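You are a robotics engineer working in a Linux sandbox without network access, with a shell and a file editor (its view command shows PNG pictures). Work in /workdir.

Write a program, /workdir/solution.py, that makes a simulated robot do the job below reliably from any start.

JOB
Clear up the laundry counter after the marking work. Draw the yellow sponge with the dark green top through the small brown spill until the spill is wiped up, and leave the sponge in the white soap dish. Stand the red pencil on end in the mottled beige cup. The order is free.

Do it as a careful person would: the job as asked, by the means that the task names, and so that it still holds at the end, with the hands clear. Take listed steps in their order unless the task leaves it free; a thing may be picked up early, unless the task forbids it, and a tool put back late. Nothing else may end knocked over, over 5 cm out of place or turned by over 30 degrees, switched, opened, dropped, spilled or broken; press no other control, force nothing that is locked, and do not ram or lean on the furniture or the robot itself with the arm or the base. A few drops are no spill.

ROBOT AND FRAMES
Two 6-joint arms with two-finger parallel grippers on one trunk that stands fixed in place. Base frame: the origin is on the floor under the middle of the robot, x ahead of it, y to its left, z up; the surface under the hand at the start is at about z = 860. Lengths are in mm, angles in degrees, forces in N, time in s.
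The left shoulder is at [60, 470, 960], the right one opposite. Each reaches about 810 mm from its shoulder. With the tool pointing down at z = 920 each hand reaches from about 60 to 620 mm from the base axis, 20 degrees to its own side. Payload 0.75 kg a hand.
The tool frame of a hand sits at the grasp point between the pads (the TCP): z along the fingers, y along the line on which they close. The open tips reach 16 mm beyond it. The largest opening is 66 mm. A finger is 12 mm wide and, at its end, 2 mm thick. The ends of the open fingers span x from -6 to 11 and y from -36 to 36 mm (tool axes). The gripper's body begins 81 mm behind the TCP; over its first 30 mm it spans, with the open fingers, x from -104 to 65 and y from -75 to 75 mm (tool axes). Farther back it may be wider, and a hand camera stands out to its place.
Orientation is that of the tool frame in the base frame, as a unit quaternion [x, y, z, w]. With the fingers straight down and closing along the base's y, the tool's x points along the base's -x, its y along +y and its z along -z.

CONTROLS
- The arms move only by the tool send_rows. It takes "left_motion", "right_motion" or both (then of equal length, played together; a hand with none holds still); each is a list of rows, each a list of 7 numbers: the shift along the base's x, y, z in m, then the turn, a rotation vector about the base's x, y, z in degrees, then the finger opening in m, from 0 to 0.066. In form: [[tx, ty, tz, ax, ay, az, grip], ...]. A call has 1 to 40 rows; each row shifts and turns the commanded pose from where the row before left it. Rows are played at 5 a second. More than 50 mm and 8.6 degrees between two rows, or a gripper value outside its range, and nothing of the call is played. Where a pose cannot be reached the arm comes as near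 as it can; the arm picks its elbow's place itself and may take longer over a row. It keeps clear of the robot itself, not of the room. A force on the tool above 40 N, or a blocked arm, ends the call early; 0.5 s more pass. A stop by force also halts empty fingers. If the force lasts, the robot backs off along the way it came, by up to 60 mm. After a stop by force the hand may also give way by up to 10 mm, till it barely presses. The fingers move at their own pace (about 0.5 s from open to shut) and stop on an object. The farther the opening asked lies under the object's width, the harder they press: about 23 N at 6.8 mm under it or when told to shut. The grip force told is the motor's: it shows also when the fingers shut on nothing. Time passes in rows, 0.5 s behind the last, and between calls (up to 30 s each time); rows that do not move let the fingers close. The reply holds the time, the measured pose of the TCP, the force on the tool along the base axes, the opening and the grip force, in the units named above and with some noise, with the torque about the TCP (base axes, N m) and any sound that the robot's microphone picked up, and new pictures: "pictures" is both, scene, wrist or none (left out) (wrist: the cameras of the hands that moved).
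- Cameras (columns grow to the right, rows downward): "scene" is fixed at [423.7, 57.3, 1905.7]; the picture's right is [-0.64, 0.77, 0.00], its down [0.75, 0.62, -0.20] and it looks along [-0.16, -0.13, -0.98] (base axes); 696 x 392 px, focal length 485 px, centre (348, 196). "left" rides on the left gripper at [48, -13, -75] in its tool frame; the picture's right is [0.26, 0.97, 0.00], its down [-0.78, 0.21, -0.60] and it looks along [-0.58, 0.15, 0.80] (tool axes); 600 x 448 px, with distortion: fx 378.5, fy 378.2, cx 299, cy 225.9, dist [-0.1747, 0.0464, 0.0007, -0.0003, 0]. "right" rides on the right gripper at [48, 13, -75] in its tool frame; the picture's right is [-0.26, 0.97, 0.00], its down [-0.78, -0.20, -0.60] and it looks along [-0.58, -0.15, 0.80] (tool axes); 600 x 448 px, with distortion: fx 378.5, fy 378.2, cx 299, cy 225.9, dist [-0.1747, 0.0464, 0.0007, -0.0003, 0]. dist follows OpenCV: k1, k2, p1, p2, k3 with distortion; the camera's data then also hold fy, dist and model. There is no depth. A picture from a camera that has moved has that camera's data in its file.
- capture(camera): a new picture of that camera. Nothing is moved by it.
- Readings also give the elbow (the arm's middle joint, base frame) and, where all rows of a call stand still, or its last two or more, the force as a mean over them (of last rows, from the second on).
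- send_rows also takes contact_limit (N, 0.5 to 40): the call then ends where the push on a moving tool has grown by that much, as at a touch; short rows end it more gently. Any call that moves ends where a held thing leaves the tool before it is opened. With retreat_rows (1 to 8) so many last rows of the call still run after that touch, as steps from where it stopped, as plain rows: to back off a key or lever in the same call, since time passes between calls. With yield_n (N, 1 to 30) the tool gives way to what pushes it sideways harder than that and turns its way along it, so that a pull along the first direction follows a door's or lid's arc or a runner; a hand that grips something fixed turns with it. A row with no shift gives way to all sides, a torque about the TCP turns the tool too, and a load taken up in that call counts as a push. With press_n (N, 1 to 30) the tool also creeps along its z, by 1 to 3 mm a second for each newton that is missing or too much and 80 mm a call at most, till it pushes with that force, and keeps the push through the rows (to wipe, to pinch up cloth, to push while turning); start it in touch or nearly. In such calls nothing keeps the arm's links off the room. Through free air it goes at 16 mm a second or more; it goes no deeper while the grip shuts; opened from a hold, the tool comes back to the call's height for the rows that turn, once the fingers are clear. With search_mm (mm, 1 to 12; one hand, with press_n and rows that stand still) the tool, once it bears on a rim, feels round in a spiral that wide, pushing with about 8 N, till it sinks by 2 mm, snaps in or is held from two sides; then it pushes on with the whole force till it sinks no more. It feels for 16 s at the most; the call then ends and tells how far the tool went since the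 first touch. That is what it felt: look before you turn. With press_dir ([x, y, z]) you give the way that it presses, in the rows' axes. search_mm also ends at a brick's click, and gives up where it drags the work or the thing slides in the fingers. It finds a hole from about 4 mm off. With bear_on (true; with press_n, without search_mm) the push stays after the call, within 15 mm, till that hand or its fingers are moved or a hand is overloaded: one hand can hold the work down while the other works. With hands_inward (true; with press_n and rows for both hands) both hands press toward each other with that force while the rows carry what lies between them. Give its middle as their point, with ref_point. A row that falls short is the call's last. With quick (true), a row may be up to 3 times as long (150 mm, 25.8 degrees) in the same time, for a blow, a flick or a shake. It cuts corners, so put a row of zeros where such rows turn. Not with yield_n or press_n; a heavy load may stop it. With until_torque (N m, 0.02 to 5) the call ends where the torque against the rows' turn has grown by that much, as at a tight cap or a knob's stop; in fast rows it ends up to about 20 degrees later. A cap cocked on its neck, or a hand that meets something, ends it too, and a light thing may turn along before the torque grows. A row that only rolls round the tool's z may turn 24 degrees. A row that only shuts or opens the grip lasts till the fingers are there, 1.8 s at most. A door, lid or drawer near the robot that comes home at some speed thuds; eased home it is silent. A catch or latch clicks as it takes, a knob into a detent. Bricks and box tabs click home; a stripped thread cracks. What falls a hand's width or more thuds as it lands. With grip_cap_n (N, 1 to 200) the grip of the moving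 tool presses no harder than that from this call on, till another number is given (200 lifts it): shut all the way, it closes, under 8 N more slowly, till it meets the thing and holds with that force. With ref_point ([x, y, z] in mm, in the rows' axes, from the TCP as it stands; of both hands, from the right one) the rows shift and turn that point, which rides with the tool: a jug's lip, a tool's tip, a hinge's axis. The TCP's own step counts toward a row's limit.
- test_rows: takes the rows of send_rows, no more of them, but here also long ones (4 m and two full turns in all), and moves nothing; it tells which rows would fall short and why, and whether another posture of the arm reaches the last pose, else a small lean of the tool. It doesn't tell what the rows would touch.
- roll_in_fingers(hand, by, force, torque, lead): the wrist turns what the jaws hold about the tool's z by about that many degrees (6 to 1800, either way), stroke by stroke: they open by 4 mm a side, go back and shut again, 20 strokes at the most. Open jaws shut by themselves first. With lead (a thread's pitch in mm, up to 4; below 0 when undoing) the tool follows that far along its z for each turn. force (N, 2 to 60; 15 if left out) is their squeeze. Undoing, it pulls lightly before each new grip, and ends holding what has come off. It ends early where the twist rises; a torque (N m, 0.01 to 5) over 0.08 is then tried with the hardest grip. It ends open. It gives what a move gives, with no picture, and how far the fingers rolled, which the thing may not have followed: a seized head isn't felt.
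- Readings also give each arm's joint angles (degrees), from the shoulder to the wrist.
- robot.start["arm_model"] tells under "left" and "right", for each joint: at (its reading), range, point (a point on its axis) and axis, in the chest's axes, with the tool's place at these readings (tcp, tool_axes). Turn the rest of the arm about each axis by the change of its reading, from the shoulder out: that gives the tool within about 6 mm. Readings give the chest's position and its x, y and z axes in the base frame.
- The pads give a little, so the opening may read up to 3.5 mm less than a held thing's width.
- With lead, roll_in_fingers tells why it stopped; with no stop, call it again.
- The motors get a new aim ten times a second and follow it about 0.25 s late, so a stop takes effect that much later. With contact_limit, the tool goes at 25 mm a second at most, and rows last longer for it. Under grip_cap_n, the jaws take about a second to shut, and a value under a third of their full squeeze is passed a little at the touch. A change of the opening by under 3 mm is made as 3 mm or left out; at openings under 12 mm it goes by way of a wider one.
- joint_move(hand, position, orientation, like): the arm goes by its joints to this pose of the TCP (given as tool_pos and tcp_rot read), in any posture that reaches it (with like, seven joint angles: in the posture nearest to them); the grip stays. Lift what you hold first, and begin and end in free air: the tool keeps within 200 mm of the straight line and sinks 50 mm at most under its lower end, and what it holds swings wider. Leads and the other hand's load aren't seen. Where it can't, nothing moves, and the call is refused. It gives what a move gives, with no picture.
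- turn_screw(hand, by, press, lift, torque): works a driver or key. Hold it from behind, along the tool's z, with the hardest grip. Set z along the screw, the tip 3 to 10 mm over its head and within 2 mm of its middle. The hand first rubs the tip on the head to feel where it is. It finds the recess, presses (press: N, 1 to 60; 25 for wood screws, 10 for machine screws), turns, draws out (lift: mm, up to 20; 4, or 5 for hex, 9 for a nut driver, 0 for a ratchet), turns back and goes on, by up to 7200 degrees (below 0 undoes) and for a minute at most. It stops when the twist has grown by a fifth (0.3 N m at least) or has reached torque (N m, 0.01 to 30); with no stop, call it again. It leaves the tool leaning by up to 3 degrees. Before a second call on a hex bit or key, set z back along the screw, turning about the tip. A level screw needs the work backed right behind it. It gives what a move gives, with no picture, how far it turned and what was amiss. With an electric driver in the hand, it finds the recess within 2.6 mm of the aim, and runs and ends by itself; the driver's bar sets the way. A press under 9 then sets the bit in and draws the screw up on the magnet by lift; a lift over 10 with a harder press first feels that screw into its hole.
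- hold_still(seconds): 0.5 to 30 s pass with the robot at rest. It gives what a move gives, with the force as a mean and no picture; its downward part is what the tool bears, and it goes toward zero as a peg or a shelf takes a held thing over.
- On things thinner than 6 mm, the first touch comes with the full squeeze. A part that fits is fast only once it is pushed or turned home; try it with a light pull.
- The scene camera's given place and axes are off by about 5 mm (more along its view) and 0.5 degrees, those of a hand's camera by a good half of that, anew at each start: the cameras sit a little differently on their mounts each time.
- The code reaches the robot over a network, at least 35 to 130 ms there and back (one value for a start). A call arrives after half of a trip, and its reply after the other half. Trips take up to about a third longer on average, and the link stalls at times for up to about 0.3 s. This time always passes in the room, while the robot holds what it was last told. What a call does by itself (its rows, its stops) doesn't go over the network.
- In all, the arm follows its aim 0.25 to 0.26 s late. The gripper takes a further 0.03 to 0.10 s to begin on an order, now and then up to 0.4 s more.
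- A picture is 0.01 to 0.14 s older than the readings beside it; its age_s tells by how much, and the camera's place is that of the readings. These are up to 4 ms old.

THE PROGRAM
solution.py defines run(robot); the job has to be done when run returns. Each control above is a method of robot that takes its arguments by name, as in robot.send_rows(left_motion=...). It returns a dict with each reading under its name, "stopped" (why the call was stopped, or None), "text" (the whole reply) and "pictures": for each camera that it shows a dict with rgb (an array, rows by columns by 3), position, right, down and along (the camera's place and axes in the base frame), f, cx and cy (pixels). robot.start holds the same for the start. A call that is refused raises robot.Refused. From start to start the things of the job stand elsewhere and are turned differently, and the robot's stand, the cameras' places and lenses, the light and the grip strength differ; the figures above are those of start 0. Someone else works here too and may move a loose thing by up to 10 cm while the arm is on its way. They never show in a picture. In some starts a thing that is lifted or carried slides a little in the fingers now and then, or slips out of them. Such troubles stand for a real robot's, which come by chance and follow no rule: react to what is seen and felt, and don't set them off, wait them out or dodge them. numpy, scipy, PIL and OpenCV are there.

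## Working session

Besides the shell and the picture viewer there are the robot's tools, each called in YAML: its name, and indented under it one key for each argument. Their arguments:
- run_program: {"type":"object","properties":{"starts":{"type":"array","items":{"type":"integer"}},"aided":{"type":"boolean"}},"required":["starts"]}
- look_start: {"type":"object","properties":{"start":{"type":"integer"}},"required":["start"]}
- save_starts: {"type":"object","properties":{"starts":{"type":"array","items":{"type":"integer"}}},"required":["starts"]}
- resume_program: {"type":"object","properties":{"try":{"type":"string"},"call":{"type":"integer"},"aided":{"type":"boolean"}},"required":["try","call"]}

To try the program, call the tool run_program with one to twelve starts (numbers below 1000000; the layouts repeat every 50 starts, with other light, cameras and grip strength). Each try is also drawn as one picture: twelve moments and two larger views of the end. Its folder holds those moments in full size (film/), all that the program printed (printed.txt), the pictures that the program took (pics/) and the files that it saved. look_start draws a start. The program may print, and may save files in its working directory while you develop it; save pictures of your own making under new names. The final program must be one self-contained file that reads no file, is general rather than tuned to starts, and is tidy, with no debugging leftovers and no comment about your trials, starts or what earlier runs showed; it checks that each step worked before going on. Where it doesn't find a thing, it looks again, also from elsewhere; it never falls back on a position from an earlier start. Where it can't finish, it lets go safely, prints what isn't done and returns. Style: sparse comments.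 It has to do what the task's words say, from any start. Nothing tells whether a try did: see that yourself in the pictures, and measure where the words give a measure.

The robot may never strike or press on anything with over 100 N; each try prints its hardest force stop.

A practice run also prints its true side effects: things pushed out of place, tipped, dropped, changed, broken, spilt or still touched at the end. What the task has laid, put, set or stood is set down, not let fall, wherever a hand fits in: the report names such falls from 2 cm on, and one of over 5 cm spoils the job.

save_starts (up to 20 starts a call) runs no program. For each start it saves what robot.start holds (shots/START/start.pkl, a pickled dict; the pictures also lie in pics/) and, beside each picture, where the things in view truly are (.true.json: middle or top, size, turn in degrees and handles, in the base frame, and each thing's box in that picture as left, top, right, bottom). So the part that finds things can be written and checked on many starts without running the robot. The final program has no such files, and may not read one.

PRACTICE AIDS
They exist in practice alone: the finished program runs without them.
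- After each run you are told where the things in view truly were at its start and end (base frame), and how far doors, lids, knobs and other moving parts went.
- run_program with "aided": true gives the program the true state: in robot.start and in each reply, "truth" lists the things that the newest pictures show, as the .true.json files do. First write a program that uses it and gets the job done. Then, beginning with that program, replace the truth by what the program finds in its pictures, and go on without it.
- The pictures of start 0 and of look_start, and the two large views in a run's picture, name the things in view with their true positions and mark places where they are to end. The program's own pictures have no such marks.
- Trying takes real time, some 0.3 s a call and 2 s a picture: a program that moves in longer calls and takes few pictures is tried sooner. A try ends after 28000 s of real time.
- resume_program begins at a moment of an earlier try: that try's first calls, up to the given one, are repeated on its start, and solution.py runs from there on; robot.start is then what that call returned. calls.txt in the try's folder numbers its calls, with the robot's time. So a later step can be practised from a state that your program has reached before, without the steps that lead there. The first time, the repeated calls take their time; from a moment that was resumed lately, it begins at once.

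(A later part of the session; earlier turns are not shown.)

```bash
cd /workdir && cat src/e_fit.py src/f_counter.py
```

```text
SPONGE_EDGES, DISH_EDGES = [(0, 7.0, 0)], [(0, 1.4, -0.75), (0.2, 15.3, 0.4)]


def box_rim(shape, spacing=3.0):
    """Points round a rounded rectangle, and their outward normals."""
    points, normals = [], []
    inner = np.array(shape[:2]) - shape[2]
    for k, corner in enumerate(([1, 1], [-1, 1], [-1, -1], [1, -1])):
        for angle in np.arange(90 * k + 15, 90 * k + 90, 30):
            normals.append(toward(angle)[:2])
            points.append(inner * corner + shape[2] * normals[-1])
        normal, along = toward(90 * k + 90)[:2], toward(90 * k + 180)[:2]
        for step in np.arange(spacing / 2, 2 * inner[k % 2], spacing):
            normals.append(normal)
            points.append(inner * corner + shape[2] * normal + step * along)
    return np.array(points), np.array(normals)


def outline_of(thing, shape, heights):
    rim = thing.xy + box_rim(shape, 10)[0] @ turn([0, 0, thing.yaw])[:2, :2].T
    return np.vstack([np.c_[rim, np.full(len(rim), z)] for z in heights])


class Sighting(Thing):
    """A box's top as fitted in a hand's picture."""

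    def __init__(self, centre, rot, score=1.0):
        super().__init__(centre, heading(rot[:, 0]), score)
        self.centre, self.rot = centre, rot
        self.tilt = turn_of(rot @ turn([0, 0, -self.yaw]))


class BoxFit:
    """Fits a box's top; the sides that face the camera by more than a slope show edges at (slope, depth, inset)."""

    def __init__(self, view, guess, shape, top, edges):
        self.view, self.middle, self.yaw = view, at(guess.xy, top), guess.yaw
        self.across = toward(heading(self.middle - view.pos) + 90)
        points, normals = box_rim(shape)
        facing = ((guess.local(view.pos) - points) * normals).sum(1) / abs(view.pos[2] - top)
        points, normals = (np.c_[flat, np.zeros(len(flat))] for flat in (points, normals))
        parts = [(facing <= 0, 0.0, 0.0)] + [(facing > slope, depth, inset) for slope, depth, inset in edges]
        rows = [(points[part] - inset * normals[part] - depth * UP, normals[part], np.cross(normals[part], UP))
                for part, depth, inset in parts]
        upright = (facing <= 0) & ((np.roll(facing, 1) > 0) | (np.roll(facing, -1) > 0))
        rows += [(points[upright] - depth * UP, normals[upright], 0 * normals[upright] + UP)
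                 for depth in np.arange(1.5, edges[0][1] - 1, 0.7)]
        self.points, self.normals, self.tangents = map(np.vstack, zip(*rows))
        self.far = np.arange(len(self.points)) < (facing <= 0).sum()

    def pose(self, x):
        tilt = x[3] * self.across + x[4] * np.cross(self.across, UP)
        return self.middle + x[:3], turn(tilt) @ turn([0, 0, self.yaw + x[5]])

    def outline(self, x):
        centre, rot = self.pose(x)
        uv, out, along = self.view.project(centre + (self.points + np.array([0 * self.normals, self.normals, self.tangents]) / 2) @ rot.T)
        across = (along - uv)[:, ::-1] * [1, -1]
        return uv, uv + across * np.sign((across * (out - uv)).sum(1, keepdims=True) + 1e-9)

    def fit(self, start, tilts, score, reaches, used=True):
        stages = [(score, reach) for reach in reaches]
        return fit_outline(self.outline, start, [30, 30, 15, *tilts, 10], stages, self.view.free, used)

    def result(self, x, share, support):
        self.view.dbg = self.outline(x)[0]
        return Sighting(*self.pose(x), share) if share > 0.7 and support > 20 else None


def largest_patch(mask):
    labels = ndimage.label(mask)[0]
    return np.argwhere(labels == 1 + np.argmax(np.bincount(labels.ravel(), minlength=2)[1:]))[:, ::-1]


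def rough_place(view, score, guess, shape, top):
    return best_box(view, score, top, shape, (-99, -2), (4, 12), region(guess.xy, 60))


def fit_sponge(view, guess, top=SPONGE_TOP, tilt=4.0):
    def fit(score):
        box = BoxFit(view, rough_place(view, score, guess, SPONGE, top), SPONGE, top, SPONGE_EDGES)
        return box.result(*box.fit(np.zeros(6), [tilt, tilt], score, (40, 30, 20, 12, 6, 3, 3)))

    return fit(greenish(view.tone)) or fit(deep_green(view.tone))


def fit_dish(view, guess):
    """The near wall may look white or mirror the wood, so its rim and foot are sought together."""
    pale, blue, fits = grey(view.tone), view.tone[..., 2] - view.tone[..., 1], []
    for place in (rough_place(view, pale, guess, DISH, DISH_TOP), guess):
        box = BoxFit(view, place, DISH, DISH_TOP, DISH_EDGES)
        rough = box.fit(np.zeros(6), [1, 2], pale, (30, 20, 12, 6), box.far)[0]
        for tilt in np.arange(-7, 7.1, 1.4):
            x = box.fit(np.r_[rough[:3], tilt, rough[4:]], [0.05, 2], pale, (12, 5), box.far)[0]
            fits.append((box, *box.fit(x, [4, 4], blue, (6, 4, 3))))
    return BoxFit.result(*max(fits, key=lambda fit: fit[3] * fit[2]))


def seen_from(view, centre, rot):
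    """The view with its camera placed as it stands to a thing's own axes."""
    moved = copy.copy(view)
    moved.rot, moved.pos = rot.T @ view.rot, (view.pos - centre) @ rot
    return moved


def silhouette(view, body, shape, centre, rot):
    """The filled outline of the largest patch of body at a box's expected place."""
    near, filled = np.zeros_like(body), np.zeros_like(body)
    around = outline_of(Thing((0, 0)), np.add(shape, 25), [0.0])
    cv2.fillConvexPoly(near, cv2.convexHull(np.int32(view.project(centre + around @ rot.T))), 1.0)
    patch = largest_patch(ndimage.binary_opening(body * near * view.free > 0.5, iterations=3))
    return cv2.fillConvexPoly(filled, cv2.convexHull(np.int32(patch)), 1.0) if len(patch) else filled


def fit_close(view, shape, edges, body, score, centre, rot):
    """A box near a given pose that fills much of the picture."""
    filled = silhouette(view, body, shape, centre, rot)
    for stages in ([(filled, reach) for reach in (70, 50, 30, 15)], [(score, reach) for reach in (10, 6, 4, 3)]):
        box = BoxFit(seen_from(view, centre, rot), Thing((0, 0)), shape, 0.0, edges)
        x, share, support = fit_outline(box.outline, np.zeros(6), (10, 10, 6, 4, 4, 5), stages, view.free)
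        shift, spin = box.pose(x)
        centre, rot = centre + rot @ shift, rot @ spin
    view.dbg = box.outline(x)[0]
    return Sighting(centre, rot, share) if share > 0.5 and support > 10 else None


def close_sponge(view, centre, rot):
    def fit(score):
        return fit_close(view, SPONGE, SPONGE_EDGES, score, score, centre, rot)

    return fit(greenish(view.tone)) or fit(deep_green(view.tone))


def close_dish(view, centre, rot):
    return fit_close(view, DISH, DISH_EDGES, grey(view.tone), view.tone[..., 2] - view.tone[..., 1], centre, rot)


def fit_held(view, centre, rot):
    """The sponge in the fingers, which dent the middle of its sides."""
    score, view_ = greenish(view.tone), seen_from(view, centre, rot)
    if view_.pos[2] < 22:
        return None
    filled = silhouette(view, score, SPONGE, centre, rot)
    box = BoxFit(view_, Thing((0, 0)), SPONGE, 0.0, [(0, 6.0, 0)])
    stages = [(filled, reach) for reach in (70, 50, 30, 15)] + [(score, 14), (score, 8)]
    x, share, support = fit_outline(box.outline, np.zeros(6), (4, 0.6, 2, 2, 0.6, 1), stages, view.free,
                                    np.abs(box.points[:, 0]) > 27)
    shift, spin = box.pose(x)
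    view.dbg = box.outline(x)[0]
    return Sighting(centre + rot @ shift, rot @ spin, share) if share > 0.6 and support > 10 else None


def pushed_up(before, after, centre, rot):
    """How far the held sponge's edge rose in the fingers between two views, and on which side, in its own axes."""
    view, now = seen_from(before, centre, rot), greenish(after.tone)
    uv = np.argwhere(before.free[::7, ::7] > 0)[:, ::-1] * 7
    spots = view.hit(uv, 0.0)
    near = box_distance(spots[:, :2], SPONGE) < 18
    spots, was = spots[near], greenish(before.tone)[uv[near, 1], uv[near, 0]]

    def misfit(move):
        uv = view.project(spots @ turn([move[1], -move[0], 0]).T + move[2] * UP)[None]
        return np.average(np.abs(sample(now, uv) - was), weights=sample(after.free, uv) + 1e-6)

    *tilt, rise = min(itertools.product(range(-9, 10), range(-9, 10), range(7)), key=misfit)
    return rise + np.radians(np.abs(tilt)) @ SPONGE[:2], at(tilt, 0) / max(1, np.hypot(*tilt))


def stays_behind(view, centre, rot):
    """Whether the green keeps within the outline of a sponge that lies at a given pose."""
    bounds = centre + outline_of(Thing((0, 0)), np.add(SPONGE, 10), (-10.0, 8.0)) @ rot.T
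    inside = cv2.fillConvexPoly(np.zeros_like(view.free), cv2.convexHull(np.int32(view.project(bounds))), 1.0)
    uv = largest_patch(ndimage.binary_opening(greenish(view.tone) * view.free > 0.5, iterations=3))
    return (1 - inside[uv[:, 1], uv[:, 0]]).sum() < 0.025 * inside.size


def rim_shows(view, sponge):
    """Whether the dish's rim is seen round the sponge."""
    points, normals = box_rim(DISH)
    bands = [at(sponge.xy, DISH_TOP) + np.c_[points + out * normals, np.zeros(len(points))] @ turn([0, 0, sponge.yaw]).T
             for out in range(-8, 7, 2)]
    return (sample(white(view.tone), view.project(np.array(bands))).max(0) > 0.4).mean() > 0.35


def paint_pixels(view, near):
    """The pixels of the largest red patch among those for which near holds."""
    mask = red(view.tone) * view.free > 0.5
    uv = np.argwhere(mask)[:, ::-1]
    if len(uv):
        mask[uv[:, 1], uv[:, 0]] = near(uv)
    return largest_patch(ndimage.binary_closing(mask, iterations=2))


def long_axis(points, way):
    """Both ends of a strip of points; the second lies toward way."""
    middle, axis = points.mean(0), np.linalg.eigh(np.cov(points.T))[1][:, -1]
    axis *= 1 if axis @ way > 0 else -1
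    return middle + np.percentile((points - middle) @ axis, [0.5, 99.5])[:, None] * axis


def fit_pencil(view, guess, yaw):
    """The pencil from close by, where only the end that points toward yaw need be seen."""
    def laid(uv):
        return view.hit(uv, TABLE + PENCIL_RADIUS)[:, :2]

    uv = paint_pixels(view, lambda uv: box_distance(guess.local(laid(uv)), (PAINT_HALF + 25, 22.0, 0.0)) < 0)
    if len(uv) < 600:
        return None
    start, end = long_axis(laid(uv), toward(yaw)[:2])
    return Thing(end - (PAINT_HALF + 2) * toward(heading(end - start))[:2], heading(end - start))


def cup_edges():
    """Edges of the cup seen from -x and above, about the middle of its rim, and the way to their darker side."""
    round_, sides = np.c_[ring(1.0, 36), np.zeros(36)], np.array([[0, 1.0, 0], [0, -1.0, 0]])
    far, near = round_[round_[:, 0] > -0.1], round_[round_[:, 0] < -0.2]
    parts = [(CUP_RADIUS * far, far), (CUP_INSIDE * round_, -round_),
             ((CUP_RADIUS - 1.5) * near + (TABLE - CUP_TOP) * UP, near)]
    parts += [((CUP_RADIUS - 0.01 * depth) * sides - depth * UP, sides) for depth in range(6, 88, 5)]
    return [np.vstack(column) for column in zip(*parts)]


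def fit_cup(view, guess):
    """The cup from the side: it is bluer than the wood and the shadows, and its rim is the brightest part."""
    points, darker = cup_edges()
    middle = at(guess.xy, CUP_TOP)

    def outline(x):
        rot = turn([x[3], x[4], 0]) @ turn([0, 0, heading(middle + x[:3] - view.pos)])
        return [view.project(middle + x[:3] + (points + out * darker) @ rot.T) for out in (0.0, 0.5)]

    blue = view.tone[..., 2] - view.tone[..., 1]
    slope = np.dstack(np.gradient(cv2.GaussianBlur(blue, (0, 0), 1.6))[::-1])
    slope = np.float32(slope * (view.free / (0.02 + np.linalg.norm(slope, axis=2)))[..., None])
    uv, outside = outline(np.zeros(5))
    normals = (outside - uv) / np.linalg.norm(outside - uv, axis=1, keepdims=True)
    distance, starts = np.linalg.norm((middle - view.pos)[:2]), []
    frames = np.array([turn([0, 0, heading(middle - view.pos) + np.degrees(aside / distance)])
                       for aside in range(-120, 121, 2)])
    for farther in range(-112, 113, 16):
        places = np.array([(distance + farther, 0, CUP_TOP + higher - view.pos[2]) for higher in range(-36, 37, 2)])
        votes = np.array([-(sample(slope, view.project(view.pos + (places[:, None] + points) @ frame.T)) * normals).sum(2).mean(1)
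                          for frame in frames])
        frame, place = np.unravel_index(np.argmax(votes), votes.shape)
        starts.append((votes.max(), view.pos + frames[frame] @ places[place] - middle))
    fits = [fit_outline(outline, np.r_[start, 0, 0], [30, 30, 30, 3, 3], [(blue, reach) for reach in (7, 5, 4, 3)], view.free)
            for vote, start in sorted(starts, key=first)[-6:] if vote > 0.25]
    x, share, _ = max(fits, key=lambda fit: fit[2], default=(np.zeros(5), 0, 0))
    view.dbg = outline(x)[0]
    return Sighting(middle + x[:3], turn([x[3], x[4], 0]), share) if share > 0.45 else None


def pencil_rays(view):
    """Rays to the upper and the lower end of the red that shows over the cup, in a view seen from the cup; or None."""
    ahead = toward(heading(-view.pos))

    def beside_cup(uv):
        rays = view.rays(uv)
        return view.pos - rays * (view.pos @ ahead) / np.maximum(rays @ ahead, 0.1)[:, None]

    uv = paint_pixels(view, lambda uv: np.linalg.norm(beside_cup(uv) - 50 * UP, axis=1) < 150)
    if len(uv) < 40:
        return None
    rays = long_axis(beside_cup(uv), -UP) - view.pos
    return rays / np.linalg.norm(rays, axis=1, keepdims=True)


def hanging_pencil(views):
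    """The pencil's lower end, and the way it points, from two views seen from the cup; or None."""
    rays = [pencil_rays(view) for view in views]
    if any(pair is None for pair in rays):
        return None
    across = [np.eye(3) - np.outer(low, low) for _, low in rays]
    end = np.linalg.solve(sum(across), sum(a @ view.pos for a, view in zip(across, views)))
    way = np.cross(*(np.cross(*pair) for pair in rays))
    way *= -np.sign(way[2]) / np.linalg.norm(way)
    if np.linalg.norm(across[0] @ (end - views[0].pos)) > 6:
        return None
    return end + (PENCIL_HALF - PAINT_HALF) * way, way


def pencil_in_cup(view, cup):
    """Whether the red goes out of sight behind the near half of the cup's rim."""
    view = seen_from(view, cup.centre, cup.rot)
    rays = pencil_rays(view)
    if rays is None:
        return False
    spot = view.pos - rays[1] * view.pos[2] / rays[1][2]
    return np.linalg.norm(spot) < CUP_RADIUS + 12 and spot @ toward(heading(view.pos)) > -8


FINDERS = {"sponge": find_sponge, "dish": find_dish, "pencil": find_pencil, "cup": find_cup}
SOLIDS = {"sponge": (SPONGE, SPONGE_TOP), "dish": (DISH, DISH_TOP), "cup": ((CUP_RADIUS,) * 3, CUP_TOP),
          "pencil": ((PENCIL_HALF, PENCIL_RADIUS, 0.0), TABLE + 2 * PENCIL_RADIUS)}
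CLUTTER_TOP = TABLE + 130


def distance_from(mask):
    """Signed distance in mm."""
    if not mask.any():
        return np.full(mask.shape, 999.0)
    return CELL * (ndimage.distance_transform_edt(~mask) - ndimage.distance_transform_edt(mask))


class Counter:
    """What lies where, and how the hands get about between it."""

    def __init__(self, robot):
        self.robot, readings = robot, dict(robot.start)
        self.left, self.right = (Hand(robot, side, readings) for side in ("left", "right"))
        self.things, self.view, self.spill = {}, None, None
        self.glimpsed = np.zeros((3, *GRID.shape[:2]), bool)  # the ground as the hands saw it
        self.clutter = self.walls = self.covered = distance_from(self.glimpsed[0])
        self.front = CORNER[0]

    def home(self, hand):
        """Out of the scene camera's way; over the counter with a load."""
        x, z = (self.front + 110, 1030) if hand.load else (hand.shoulder[0] + 170, 1130)
        return np.array([x, hand.shoulder[1], z]), attitude(0)

    def get_ready(self):
        glimpses = []
        for hand in (self.left, self.right):
            views, (pos, rot) = [hand.look()], self.home(hand)
            for stop in ((hand.pos + pos) / 2 + [40, 0, 0], pos):
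                hand.go(stop, rot)
                views.append(hand.look())
            hand.calibrate(views)
            glimpses += views
        self.survey()
        self.glimpsed = np.any([self.ground(view, 25) for view in glimpses], 0)

    def picture(self):
        view = View(self.robot.capture(camera="scene")["pictures"]["scene"])
        self.left.hide(view)
        self.right.hide(view)
        return view

    def survey(self):
        """Note the things of the job and all else that stands on the counter."""
        for hand in (self.right, self.left):
            if np.linalg.norm(hand.pos - self.home(hand)[0]) > 20:
                self.park(hand)
        self.view = self.picture()
        self.things = {name: finder(self.view, region()) for name, finder in FINDERS.items()}
        if not self.left.load and not self.right.load:
            self.map_clutter(self.view)

    def ground(self, view, margin):
        """Maps of what a view shows, where that is neither wood nor the job's things, and where it is not flat either."""
        tone = view.tone
        wood, seen = from_above(view, wooden(tone), TABLE)
        flat = np.maximum(brown(tone), ramp(tone[..., 0], -0.2, -0.4) * ramp(tone[..., 1], -0.1, 0.1))
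        other = seen - wood
        for name, thing in self.things.items():
            if thing:
                shape, top = SOLIDS[name]
                for z in (TABLE, top):
                    spots = view.pos[:2] + (GRID - view.pos[:2]) * (view.pos[2] - z) / (view.pos[2] - TABLE)
                    other[box_distance(thing.local(spots), shape) < margin] = 0
        return np.array([seen, other, other - from_above(view, flat, TABLE)[0]]) > 0.5

    def map_clutter(self, view):
        """At the back, what is unseen or runs off the map counts as a wall; all other things as lower."""
        maps = self.ground(view, 8)
        seen, covered, raised = np.where(maps[0], maps, self.glimpsed)
        self.front = GRID[np.argmax((maps[0] & ~covered)[:, np.abs(GRID[0, :, 1]) < 330].mean(1) > 0.55), 0, 0]
        raised = ndimage.binary_opening(raised & (GRID[..., 0] > self.front + 20), iterations=6)
        back = GRID[..., 0] > self.front + 250
        unseen = ndimage.binary_opening(~seen, iterations=6) & back
        walls = ndimage.binary_propagation(unseen | raised & back & (np.abs(GRID[..., 1]) > 470),
                                           mask=(unseen | raised) & back)
        self.covered = distance_from(ndimage.binary_opening(covered | ~seen, iterations=3))
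        self.clutter, self.walls = distance_from(raised), distance_from(walls)

    def search(self, finder):
        """Look once more from above, and then along the counter with the free hands."""
        found = finder(self.picture(), region())
        for hand in (self.right, self.left):
            if found is None and not hand.load:
                for y in (350, 210, 70):
                    pos = np.array([self.front - 10, np.copysign(y, hand.shoulder[1]), 1060])
                    self.travel(hand, *hand.above(pos, attitude(0, 4), 0))
                    found = finder(hand.look(), region())
                    if found is not None:
                        break
                self.park(hand)
        return found

    def find(self, name):
        self.things[name] = self.things[name] or self.search(FINDERS[name])
        if not self.things[name]:
            raise Trouble(f"the {name} is nowhere to be seen")
        return self.things[name]

    def shift_all(self, shift):
        """Take up the scene camera's error, which is much the same all over the counter."""
        if np.linalg.norm(shift) < 25:
            for thing in filter(None, self.things.values()):
                thing.xy = thing.xy + shift

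    def gap(self, points, skip=()):
        """The least distance of points from the things on the counter."""
        cells = cells_of(points)
        gaps = [self.walls[cells], np.maximum(self.clutter[cells], points[:, 2] - CLUTTER_TOP)]
        for name, thing in self.things.items():
            if thing and name not in skip:
                shape, top = SOLIDS[name]
                gaps.append(np.maximum(box_distance(thing.local(points), shape), points[:, 2] - top))
        return float(np.min(gaps))

    def travel(self, hand, pos, rot, skip=()):
        """Take a hand to a pose by the lowest way that is clear."""
        def room(pose):
            points = hull(*pose, hand.grip, hand.load)
            return min(self.gap(points, skip), points[:, 2].min() - TABLE)

        goal = hand.posture(pos, rot)
        if goal is None:
            raise Trouble("a place is out of reach")
        enough, ways = min(25, room((hand.pos, hand.rot)) - 3, room((pos, rot)) - 3), []
        for rise in (0, 30, 60, 100, 150):
            z = min(hand.pos[2], pos[2]) + rise
            stops = [hand.lean_to_reach(at(p, z), r, at(p, z)) for p, r in ((hand.pos, hand.rot), (pos, rot)) if p[2] < z]
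            way = hand.sweep([hand.posture(*stop[1]) for stop in stops if stop] + [goal])
            ways.append((min(map(room, way)), way))
            if ways[-1][0] >= enough:
                break
        if hand.play(max(ways, key=first)[1]):
            raise Trouble("the arm was stopped on its way")

    def park(self, hand):
        hand.grip = hand.grip if hand.load else OPEN
        self.travel(hand, *self.home(hand))

    def withdraw(self, hand):
        """Take an empty hand up from whatever it is near."""
        if hand.pos[2] < CUP_TOP + 50:
            hand.go(*hand.above(hand.pos, hand.rot, 45), step=10)
        hand.set_grip(OPEN)

    def vantage(self, hand, points, pos, rot, margin):
        """Look from the nearest place behind or above a pose from which the hand's camera shows all points."""
        yaw, best = yaw_pitch(rot)[0], (np.inf, None)
        for rise in (0, 25, 50, 90):
            for back in range(5, 260, 15):
                found = hand.lean_to_reach(pos + rise * UP - back * toward(yaw), rot, points.mean(0))
                if found and hand.sees(points, *found[1], margin):
                    gap = min(self.gap(hull(*found[1], OPEN)), found[1][0][2] - pos[2] + 25)
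                    cost = np.hypot(rise, back) + 3 * found[0] + 6 * max(0, 25 - gap)
                    best = min(best, (cost, found[1]), key=first)
                    break
        if best[1] is None:
            raise Trouble("there is no place to look from")
        self.travel(hand, *best[1])
        return hand.look()

    def poke(self, hand, spot, way, distance, yaw):
        """Push with the nearly shut fingertips against the sponge's side at spot, with a heading near yaw."""
        opening, best, skip = 14.0, (np.inf, None), ("sponge", "dish")
        for swing in range(-90, 91, 30):
            for pitch in (30, 10):
                rot = attitude(yaw + swing, pitch)
                found = hand.lean_to_reach(spot + distance * way - TIP * rot[:, 2], rot, spot + distance * way, 32)
                if found:
                    rot = found[1][1]
                    points = fingers(opening) @ rot.T
                    points = points[points[:, 2] < points[:, 2].min() + 26]
                    tips = points[:8]
                    flare = (points @ way).max() - (tips @ way).max()
                    lead = tips.mean(0) + way * ((points @ way).max() - tips.mean(0) @ way)
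                    pos = spot - at(lead, tips[:, 2].min())
                    gap = min(self.gap(hull(pos + k * way, rot, opening), skip) for k in (-8, distance))
                    cost = 2 * flare + np.ptp(tips[:, 2]) + 0.2 * found[0] + 2 * max(0, 15 - gap) + 0.06 * abs(swing)
                    best = min(best, (cost, (pos, rot)), key=first)
        if best[1] is None:
            raise Trouble("a place is out of reach")
        pos, rot = best[1]
        hand.grip = opening
        self.travel(hand, *hand.above(pos - 10 * way, rot, 35))
        hand.settle(*hand.above(pos - 10 * way, rot, 0), tolerance=2.5, tries=3)
        hand.go(*hand.above(pos + distance * way, rot, 0), step=4)
        hand.play(hand.line([hand.above(pos - 6 * way, rot, rise) for rise in (3, 40)], 12))
        hand.set_grip(OPEN)
```

```bash
cd /workdir && cat src/g_sponge.py
```

```text
DISH_FLOOR, DISH_INSIDE = TABLE + 4, np.array([51.0, 36.0])
SPONGE_HEIGHT = SPONGE_TOP - TABLE
SPONGE_BODY = block((-48, 48), (-33, 33), (-SPONGE_HEIGHT, 0))
SPONGE_CORNERS = np.array([[48.0, 33, 0], [-48, 33, 0], [-48, -33, 0], [48, -33, 0]])
PUSH, DRAG = 12.0, 3.0  # how far the first finger pushes the sponge aside, and how far that draws it back
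FIRM, LIGHT = (16.0, 44.0), (13.0, 52.0)  # how far the fingertips go under the sponge's top, and their opening
DRAW = 38.0  # how far the dish may be slid
PITCHES = (48, 40, 32, 24)


def grip_on(pitch, depth):
    """The middle of the sponge's top and its axes, in the tool's frame."""
    rot = attitude(0, pitch)
    return FINGERTIP + rot.T @ [0, 0, depth], rot.T


def turned_from(usual, yaw):
    """What it costs to turn the hand from a heading at which it has looked: its errors turn with it."""
    return 0.0 if usual is None else 0.2 * abs(wrap(yaw - usual))


def pitch_costs(depth, plan):
    return {pitch: min(plan(grip_on(pitch, depth))[0], 300) + 0.1 * abs(pitch - 30) for pitch in PITCHES}


class Sponge:
    """Takes, carries and sets down the sponge with the right hand."""

    def __init__(self, counter):
        self.counter, self.hand = counter, counter.right
        self.held = self.gripped = self.taken_from = self.level = None

    def sight(self, name, pose, rise):
        """Look from afar, then from just over the pose in which the hand will work, for its errors change with it.

        Returns the thing, and the first sight of it with the hand's pose and level."""
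        counter, hand = self.counter, self.hand
        (shape, top), thing = SOLIDS[name], counter.find(name)
        far, close = (fit_sponge, close_sponge) if name == "sponge" else (fit_dish, close_dish)
        yaw, sights = yaw_pitch(pose(thing, None)[1])[0], []
        points = outline_of(thing, shape, (top, top - 12))
        seen = far(counter.vantage(hand, points, at(thing.xy, TABLE + 115), attitude(yaw, 12), 50), thing)
        while seen and len(sights) < 5 and abs(seen.centre[2] - top) < 28 and np.linalg.norm(seen.tilt) < 24:
            miss = np.linalg.norm(seen.centre - at(thing.xy, top))
            thing = counter.things[name] = hand.adopt(seen, top)
            sights.append((thing, (hand.pos, hand.rot), (hand.tilt, hand.lift)))
            if len(sights) > 1 and miss < 8 and np.linalg.norm(seen.tilt) < 5:
                if np.linalg.norm(thing.xy - sights[0][0].xy) > 25:
                    break
                return thing, sights[0]
            counter.travel(hand, *self.post(*hand.above(*pose(thing, yaw), rise)))
            seen = close(hand.look(), at(thing.xy, top), turn([0, 0, thing.yaw]))
        raise Trouble(f"the {name} is not where it was")

    def post(self, pos, rot):
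        """A hand that points far forward steps back to see what lies under its fingers."""
        yaw, pitch = yaw_pitch(rot)
        for back in np.arange(2 * (pitch - 40), 0, -8):
            pose = pos - back * toward(yaw), rot
            if self.hand.reaches(*pose) and self.counter.gap(hull(*pose, OPEN), ("sponge", "dish")) > 15:
                return pose
        return pos, rot

    def entry(self, sponge, yaw, pitch, side, depth):
        """The fingers open no wider than the sponge: one goes down first and pushes it, then the other follows."""
        stages = [(9, -14, 18), (9, 9, 18), (4, 9, 18), (0, 9, 18), (-4, 9, 18)]
        stages += [(-4 - (PUSH - 4) * k, 9 + 3 * k, 18 * (1 - k)) for k in np.linspace(0, 1, 9)[1:]]
        stages += [(-PUSH, deeper, 0) for deeper in np.arange(depth, 12, -4)[::-1]]
        poses = []
        for out, deep, roll in stages:
            rot = turn(-side * roll * toward(yaw)) @ attitude(yaw, pitch)
            place = at(sponge.xy, SPONGE_TOP - deep) + side * (OPEN / 2 + out) * toward(yaw + 90)
            poses.append((place - rot @ (FINGERTIP + [0, side * OPEN / 2, 0]), rot))
        return poses

    def entry_cost(self, sponge, poses):
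        poses = [poses[k] for k in (0, 1, 4, -1)]
        bend = min(self.hand.bend(*pose, extra=18) for pose in poses)
        if bend <= LEAST_BEND:
            return np.inf
        pos, rot = poses[-1]
        yaw, pushed = yaw_pitch(rot)[0], pos + rot @ FINGERTIP
        body = at(pushed, SPONGE_TOP) + SPONGE_BODY @ turn([0, 0, yaw]).T
        gap = min(self.counter.gap(np.vstack([hull(*pose, OPEN), body]), ("sponge",)) for pose in poses)
        stretch = max(self.hand.stretch(*pose) for pose in poses)
        return (2 * max(0, 20 - gap) + 0.5 * max(0, self.counter.front + 50 - pushed[0]) + 2 * max(0, stretch - 565)
                + max(0, 28 - bend) + 0.1 * abs(wrap(yaw - self.hand.outward(sponge.xy))))

    def best_entry(self, sponge, depth, costs, usual=None):
        options = [(costs[pitch] + turned_from(usual, yaw), self.entry(sponge, yaw, pitch, side, depth))
                   for pitch in PITCHES for yaw in (sponge.yaw, sponge.yaw + 180) for side in (1, -1)]
        cost, poses = min(((cost + self.entry_cost(sponge, poses), poses) for cost, poses in options), key=first)
        if not np.isfinite(cost):
            raise Trouble("the sponge is out of reach")
        return poses

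    def take(self, depth, squeeze, costs, level=None):
        """Pick the sponge up; costs tells for each pitch of the fingers how badly it suits the work to come."""
        hand = self.hand
        if self.held:
            raise Trouble("the sponge is still in the hand")
        sponge = self.sight("sponge", lambda guess, yaw: self.best_entry(guess, depth, costs, yaw)[-1], depth + 22)[0]
        poses = self.best_entry(sponge, depth, costs, yaw_pitch(hand.rot)[0])
        self.counter.travel(hand, *poses[0], ("sponge",))
        hand.settle(*poses[0], tolerance=2)
        hand.go(*poses[1], step=10)
        hand.settle(*poses[1], tolerance=2)
        hand.play(poses[2:])
        hand.settle(*poses[-1], tries=2)
        hand.set_grip(squeeze, 3)
        top, (yaw, pitch) = at(poses[-1][0] + poses[-1][1] @ FINGERTIP, SPONGE_TOP), yaw_pitch(hand.rot)
        self.gripped = (top - DRAG * toward(yaw) - hand.pos) @ hand.rot * [1, 0, 1], attitude(0, pitch).T
        self.hold(*self.gripped)
        self.taken_from, self.level = Thing(top, yaw), level or (hand.tilt, hand.lift)
        self.counter.things["sponge"] = None
        hand.go(*hand.above(hand.pos, hand.rot, 28))
        self.measure()
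        return sponge

    def hold(self, centre, rot):
        self.held = centre, rot
        self.hand.load = [centre + SPONGE_BODY @ rot.T]

    def measure(self):
        """Check that the sponge is still held, and note how it sits."""
        hand, view = self.hand, self.look()
        seen = fit_held(view, *self.placed(self.gripped))
        if seen:
            self.hold((seen.centre - hand.pos) @ hand.rot, hand.rot.T @ seen.rot)

    def look(self):
        view = self.hand.look()
        if not self.hand.holds:
            raise Trouble("the sponge left the fingers")
        return view

    def placed(self, held):
        return self.hand.pos + self.hand.rot @ held[0], self.hand.rot @ held[1]

    def sole_at(self, held, xy, z, yaw, most):
        """The lean, and the pose that puts the held sponge's lowest edge at height z; or None."""
        rot = turn([0, 0, yaw]) @ held[1].T
        found = self.hand.lean_to_reach(at(xy, z + SPONGE_HEIGHT) - rot @ held[0], rot, at(xy, z), most)
        if not found:
            return None
        lean, (pos, rot) = found
        lowest = (pos + (held[0] + SPONGE_BODY @ held[1].T) @ rot.T)[:, 2].min()
        pos = pos + (z - lowest) * UP
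        return (lean, (pos, rot)) if (pos + BODY @ rot.T)[:, 2].min() > TABLE + 12 else None

    def let_go(self):
        """Open and rise; the sponge fills the whole opening, so see that it stays behind."""
        hand, held, (centre, spin) = self.hand, self.held, self.placed(self.held)
        pos, rot = hand.pos, hand.rot
        self.held, hand.load = None, []
        hand.set_grip(OPEN, 3)
        for deeper in (0, 3, 0):
            hand.play(hand.line([hand.above(pos, rot, rise) for rise in (20, 48)], 5))
            if stays_behind(hand.look(), centre, spin):
                self.counter.things["sponge"] = Thing(centre, heading(spin[:, 0]))
                return
            hand.go(pos - deeper * UP, rot, step=8)
        hand.set_grip(LIGHT[1], 3)
        self.hold(*held)
        raise Trouble("the sponge clings to the fingers")

    def resting_pose(self):
        """The pose for setting the sponge on bare wood within easy reach, near where it lay."""
        counter, hand, place, spots, options = self.counter, self.hand, self.taken_from, [], []
        for shift in itertools.product(range(-140, 141, 20), repeat=2):
            for yaw in (place.yaw, hand.outward(place.xy + shift)):
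                spot = Thing(place.xy + shift, yaw)
                points = outline_of(spot, SPONGE, [TABLE])
                gap = min(counter.gap(points), counter.covered[cells_of(points)].min())
                if counter.spill is not None:
                    gap = min(gap, box_distance(spot.local(counter.spill), SPONGE).min())
                spots.append((0.1 * np.hypot(*shift) + 0.04 * abs(wrap(yaw - place.yaw)) + max(0, 25 - gap), spot))
        for cost, spot in sorted(spots, key=first)[:40]:
            found = self.sole_at(self.held, spot.xy, TABLE, spot.yaw, 12)
            if found:
                lean, pose = found
                gap = counter.gap(hull(*pose, OPEN))
                options.append((cost + 2 * lean + 2 * max(0, 20 - gap) + 0.3 * max(0, hand.stretch(*pose) - 530), pose))
        if not options:
            raise Trouble("the sponge cannot be set down")
        return min(options, key=first)[1]

    def put_back(self):
        hand = self.hand
        hand.tilt, hand.lift = self.level
        pose = self.resting_pose()
        self.counter.travel(hand, *hand.above(*pose, 28))
        hand.go(*pose, step=8)
        hand.settle(*pose, tolerance=2.5, tries=2)
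        self.let_go()

    def recover(self):
        if self.held and self.hand.holds:
            self.put_back()
        else:
            self.held, self.hand.load = None, []
            self.hand.set_grip(OPEN)
            self.counter.withdraw(self.hand)


class SpongeChore:
    def __init__(self, sponge):
        self.sponge, self.counter, self.hand = sponge, sponge.counter, sponge.hand

    def recover(self):
        self.sponge.recover()

    give_up = recover


class Wiping(SpongeChore):
    task = "wiping up the spill"
    press, wet = 11.0, None

    def done(self):
        counter = self.counter
        if counter.spill is not None:
            self.wet = residue(counter.view, counter.spill)
            return not len(self.wet)
        counter.spill = find_spill(counter.view, region())
        if counter.spill is None:
            counter.spill = counter.search(find_spill)
        if counter.spill is None:
            raise Trouble("the spill is nowhere to be seen")
        self.wet = counter.spill
        return False

    def strokes(self, spill, held, aside=0.0):
        """The cost, and the poses at both ends of a stroke across the spill with the sponge flat on the counter."""
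        best, hand = (np.inf, None), self.hand
        body = [held[0] + SPONGE_BODY @ held[1].T]
        for swing in (0, 15, -15, 30, -30, 45, -45):
            yaw = hand.outward(spill.mean(0)) + swing
            local = Thing(spill.mean(0), yaw).local(spill)
            low, high = local.min(0), local.max(0)
            middle = at(spill.mean(0), TABLE) + toward(yaw) * ((low[0] + high[0]) / 2 + aside)
            cost, ends = 0.1 * abs(swing), []
            for side, edge in ((-1, low[1]), (1, high[1])):
                choices = []
                for beyond in (36, 25, 12, 0, -12):
                    found = self.sponge.sole_at(held, middle + toward(yaw + 90) * (edge + side * beyond), TABLE, yaw, 16)
                    if found:
                        gap = self.counter.gap(hull(*found[1], FIRM[1], body), ("sponge",))
                        price = 0.012 * (36 - beyond) ** 2 + 2 * max(0, 14 - gap) + 2 * found[0]
                        choices.append((price + 0.2 * max(0, hand.stretch(*found[1]) - 555), found[1]))
                price, pose = min(choices, key=first, default=(np.inf, None))
                cost, ends = cost + price, ends + [pose]
            best = min(best, (cost, ends), key=first)
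        return best

    def run(self):
        sponge, hand, spill = self.sponge, self.hand, self.wet
        listed = self.counter.find("sponge")
        seen = sponge.take(*FIRM, pitch_costs(FIRM[0], lambda held: self.strokes(spill, held)))
        if np.linalg.norm(seen.xy - listed.xy) < 25:
            spill = spill + seen.xy - listed.xy
        for aside in (-7, 7):
            ends = self.strokes(spill, sponge.held, aside)[1]
            if not ends:
                raise Trouble("the spill is out of reach")
            start, end = ends
            self.counter.travel(hand, *hand.above(*start, 25))
            hand.settle(*hand.above(*start, 10), tolerance=2.5, tries=3)
            low = [(pos - self.press * UP, rot) for pos, rot in (start, end, start)]
            if hand.play(hand.line(low + [hand.above(*start, 28)], 12)):
                hand.go(*hand.above(hand.pos, hand.rot, 30))
                self.press -= 4
            sponge.measure()
        self.press = min(self.press + 2, 15)
        sponge.put_back()


class Stowing(SpongeChore):
    task = "leaving the sponge in the soap dish"
    seated = drawn = False
    dish = level = yaw = None

    def done(self):
        sponge = self.counter.things["sponge"]
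        self.seated = self.seated and bool(sponge) and rim_shows(self.counter.view, sponge)
        return self.seated

    def pose(self, dish, held, usual=None):
        """The cost and the pose for setting the held sponge into the dish, with a heading near usual if given."""
        best = (np.inf, None)
        for yaw in (dish.yaw, dish.yaw + 180):
            found = self.sponge.sole_at(held, dish.xy, DISH_FLOOR + 2, yaw, 32)
            if found:
                lean, (pos, rot) = found
                pos = pos - 0.1 * lean * toward(self.hand.outward(dish.xy))
                gap = self.counter.gap(hull(pos, rot, OPEN), ("sponge", "dish"))
                cost = lean + 2 * max(0, 20 - gap) + 0.03 * abs(wrap(yaw - self.hand.outward(dish.xy)))
                best = min(best, (cost + turned_from(usual, yaw), (pos, rot)), key=first)
        return best

    def reachable(self, *arguments):
        pose = self.pose(*arguments)[1]
        if not pose:
            raise Trouble("the dish is out of reach")
        return pose

    def uncover(self):
        """Take the sponge off a dish that it has missed."""
        things, sponge = self.counter.things, self.sponge
        dish = things["dish"] or self.dish
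        if box_distance(dish.local(outline_of(self.counter.find("sponge"), SPONGE, [TABLE])), DISH).min() < -3:
            things["dish"] = dish
            sponge.take(*FIRM, pitch_costs(FIRM[0], lambda held: [0]), self.level)
            sponge.put_back()
            self.counter.survey()

    def too_far(self, dish):
        return not any(self.sponge.sole_at(grip_on(pitch, LIGHT[0]), dish.xy, DISH_FLOOR + 2, dish.yaw + half, 24)
                       for pitch in PITCHES for half in (0, 180))

    def inside(self, dish):
        """The pose with the fingertips on the near part of the dish's floor."""
        yaw = self.hand.outward(dish.xy)
        for short, pitch in ((12, 30), (12, 40), (12, 48), (20, 48), (28, 50)):
            rot = attitude(yaw, pitch)
            pos = at(dish.xy, DISH_FLOOR) - short * toward(yaw) - rot @ FINGERTIP
            if self.hand.reaches(pos, rot):
                return pos, rot
        raise Trouble("the dish is out of reach")

    def draw_near(self):
        """Slide the dish a little toward the robot, once."""
        hand, counter = self.hand, self.counter
        dish = self.sponge.sight("dish", lambda guess, yaw: self.inside(guess), 40)[0]
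        (pos, rot), pull = self.inside(dish), -DRAW * toward(hand.outward(dish.xy))
        self.drawn = True
        if counter.gap(outline_of(dish, DISH, [DISH_TOP]) + pull, ("dish", "sponge")) > 0:
            hand.grip = 20.0
            hand.touch_down(pos, rot)
            low = hand.pos - 7 * UP
            hand.play(hand.line([(low, rot), (low + pull, rot), hand.above(low + pull, rot, 50)], 6))

    def run(self):
        sponge, hand = self.sponge, self.hand
        if self.dish:
            self.uncover()
        if not self.drawn and self.too_far(self.counter.find("dish")):
            self.draw_near()
            self.counter.survey()
        costs = pitch_costs(LIGHT[0], lambda held: self.pose(self.counter.find("dish"), held))
        likely = grip_on(min(costs, key=costs.get), LIGHT[0])
        dish, overview = sponge.sight("dish", lambda guess, yaw: self.reachable(guess, likely, yaw), 22)
        self.dish, self.level, self.yaw = dish, (hand.tilt, hand.lift), yaw_pitch(hand.rot)[0]
        sponge.take(*LIGHT, pitch_costs(LIGHT[0], lambda held: self.pose(dish, held, self.yaw)))
        hand.tilt, hand.lift = self.level
        self.counter.travel(hand, *hand.above(*self.reachable(dish, sponge.held, self.yaw), 30))
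        sponge.measure()
        self.land(*self.reachable(dish, sponge.held, self.yaw))
        sponge.let_go()
        self.seat(*overview)
        self.seated = True

    def land(self, pos, rot):
        """Lower the sponge; where the rim pushes it up in the fingers, lift it and move away from that side."""
        sponge, hand = self.sponge, self.hand
        for tries in range(5):
            hand.settle(*hand.above(pos, rot, 15), tolerance=1.2)
            free, (centre, spin) = sponge.look(), sponge.placed(sponge.held)
            hand.go(pos, rot, step=5)
            hand.settle(pos, rot, tries=2)
            rise, side = pushed_up(free, sponge.look(), centre, spin)
            if rise < 3 + tries or not side.any():
                return
            hand.go(*hand.above(pos, rot, 15), step=8)
            pos = pos - at(4 * spin @ side, 0)
        raise Trouble("the sponge does not go into the dish")

    def seat(self, dish, post, level):
        """From where the empty dish was seen, see that the sponge lies flat in it; push it off the rim if not."""
        hand = self.hand
        for tries in range(6):
            hand.tilt, hand.lift = level
            self.counter.travel(hand, *post)
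            seen = fit_sponge(hand.look(), dish, SPONGE_TOP + 8, 10.0)
            if not seen or np.linalg.norm(seen.xy - dish.xy) > 40:
                break
            self.counter.things["sponge"] = seen
            tops = seen.centre + SPONGE_CORNERS @ seen.rot.T
            if tops[:, 2].max() < DISH_FLOOR + SPONGE_HEIGHT + 6.5:
                return
            hand.tilt, hand.lift = self.level
            self.nudge(tops - SPONGE_HEIGHT * seen.rot[:, 2] + at(self.dish.xy - dish.xy, 0), 8 + 2 * tries)
        raise Trouble("the sponge does not lie in the dish")

    def nudge(self, corners, beyond):
        dish, sides = self.dish, []
        for k in range(4):
            out = toward(dish.yaw + 90 * k)
            pair = corners[np.argsort(corners @ out)[2:]]
            over = (pair - at(dish.xy, 0)) @ out - DISH_INSIDE[k % 2]
            sides.append(((pair[:, 2] + 0.6 * np.clip(over, -4, 12)).mean(), k, out, pair, over))
        _, _, out, pair, over = max(sides)
        spot = pair.mean(0) + np.clip((over[0] - over[1]) / 12, -0.3, 0.3) * (pair[0] - pair[1])
        self.counter.poke(self.hand, at(spot, DISH_TOP + 9), -out, max(over.max(), 0) + beyond, self.yaw)
```

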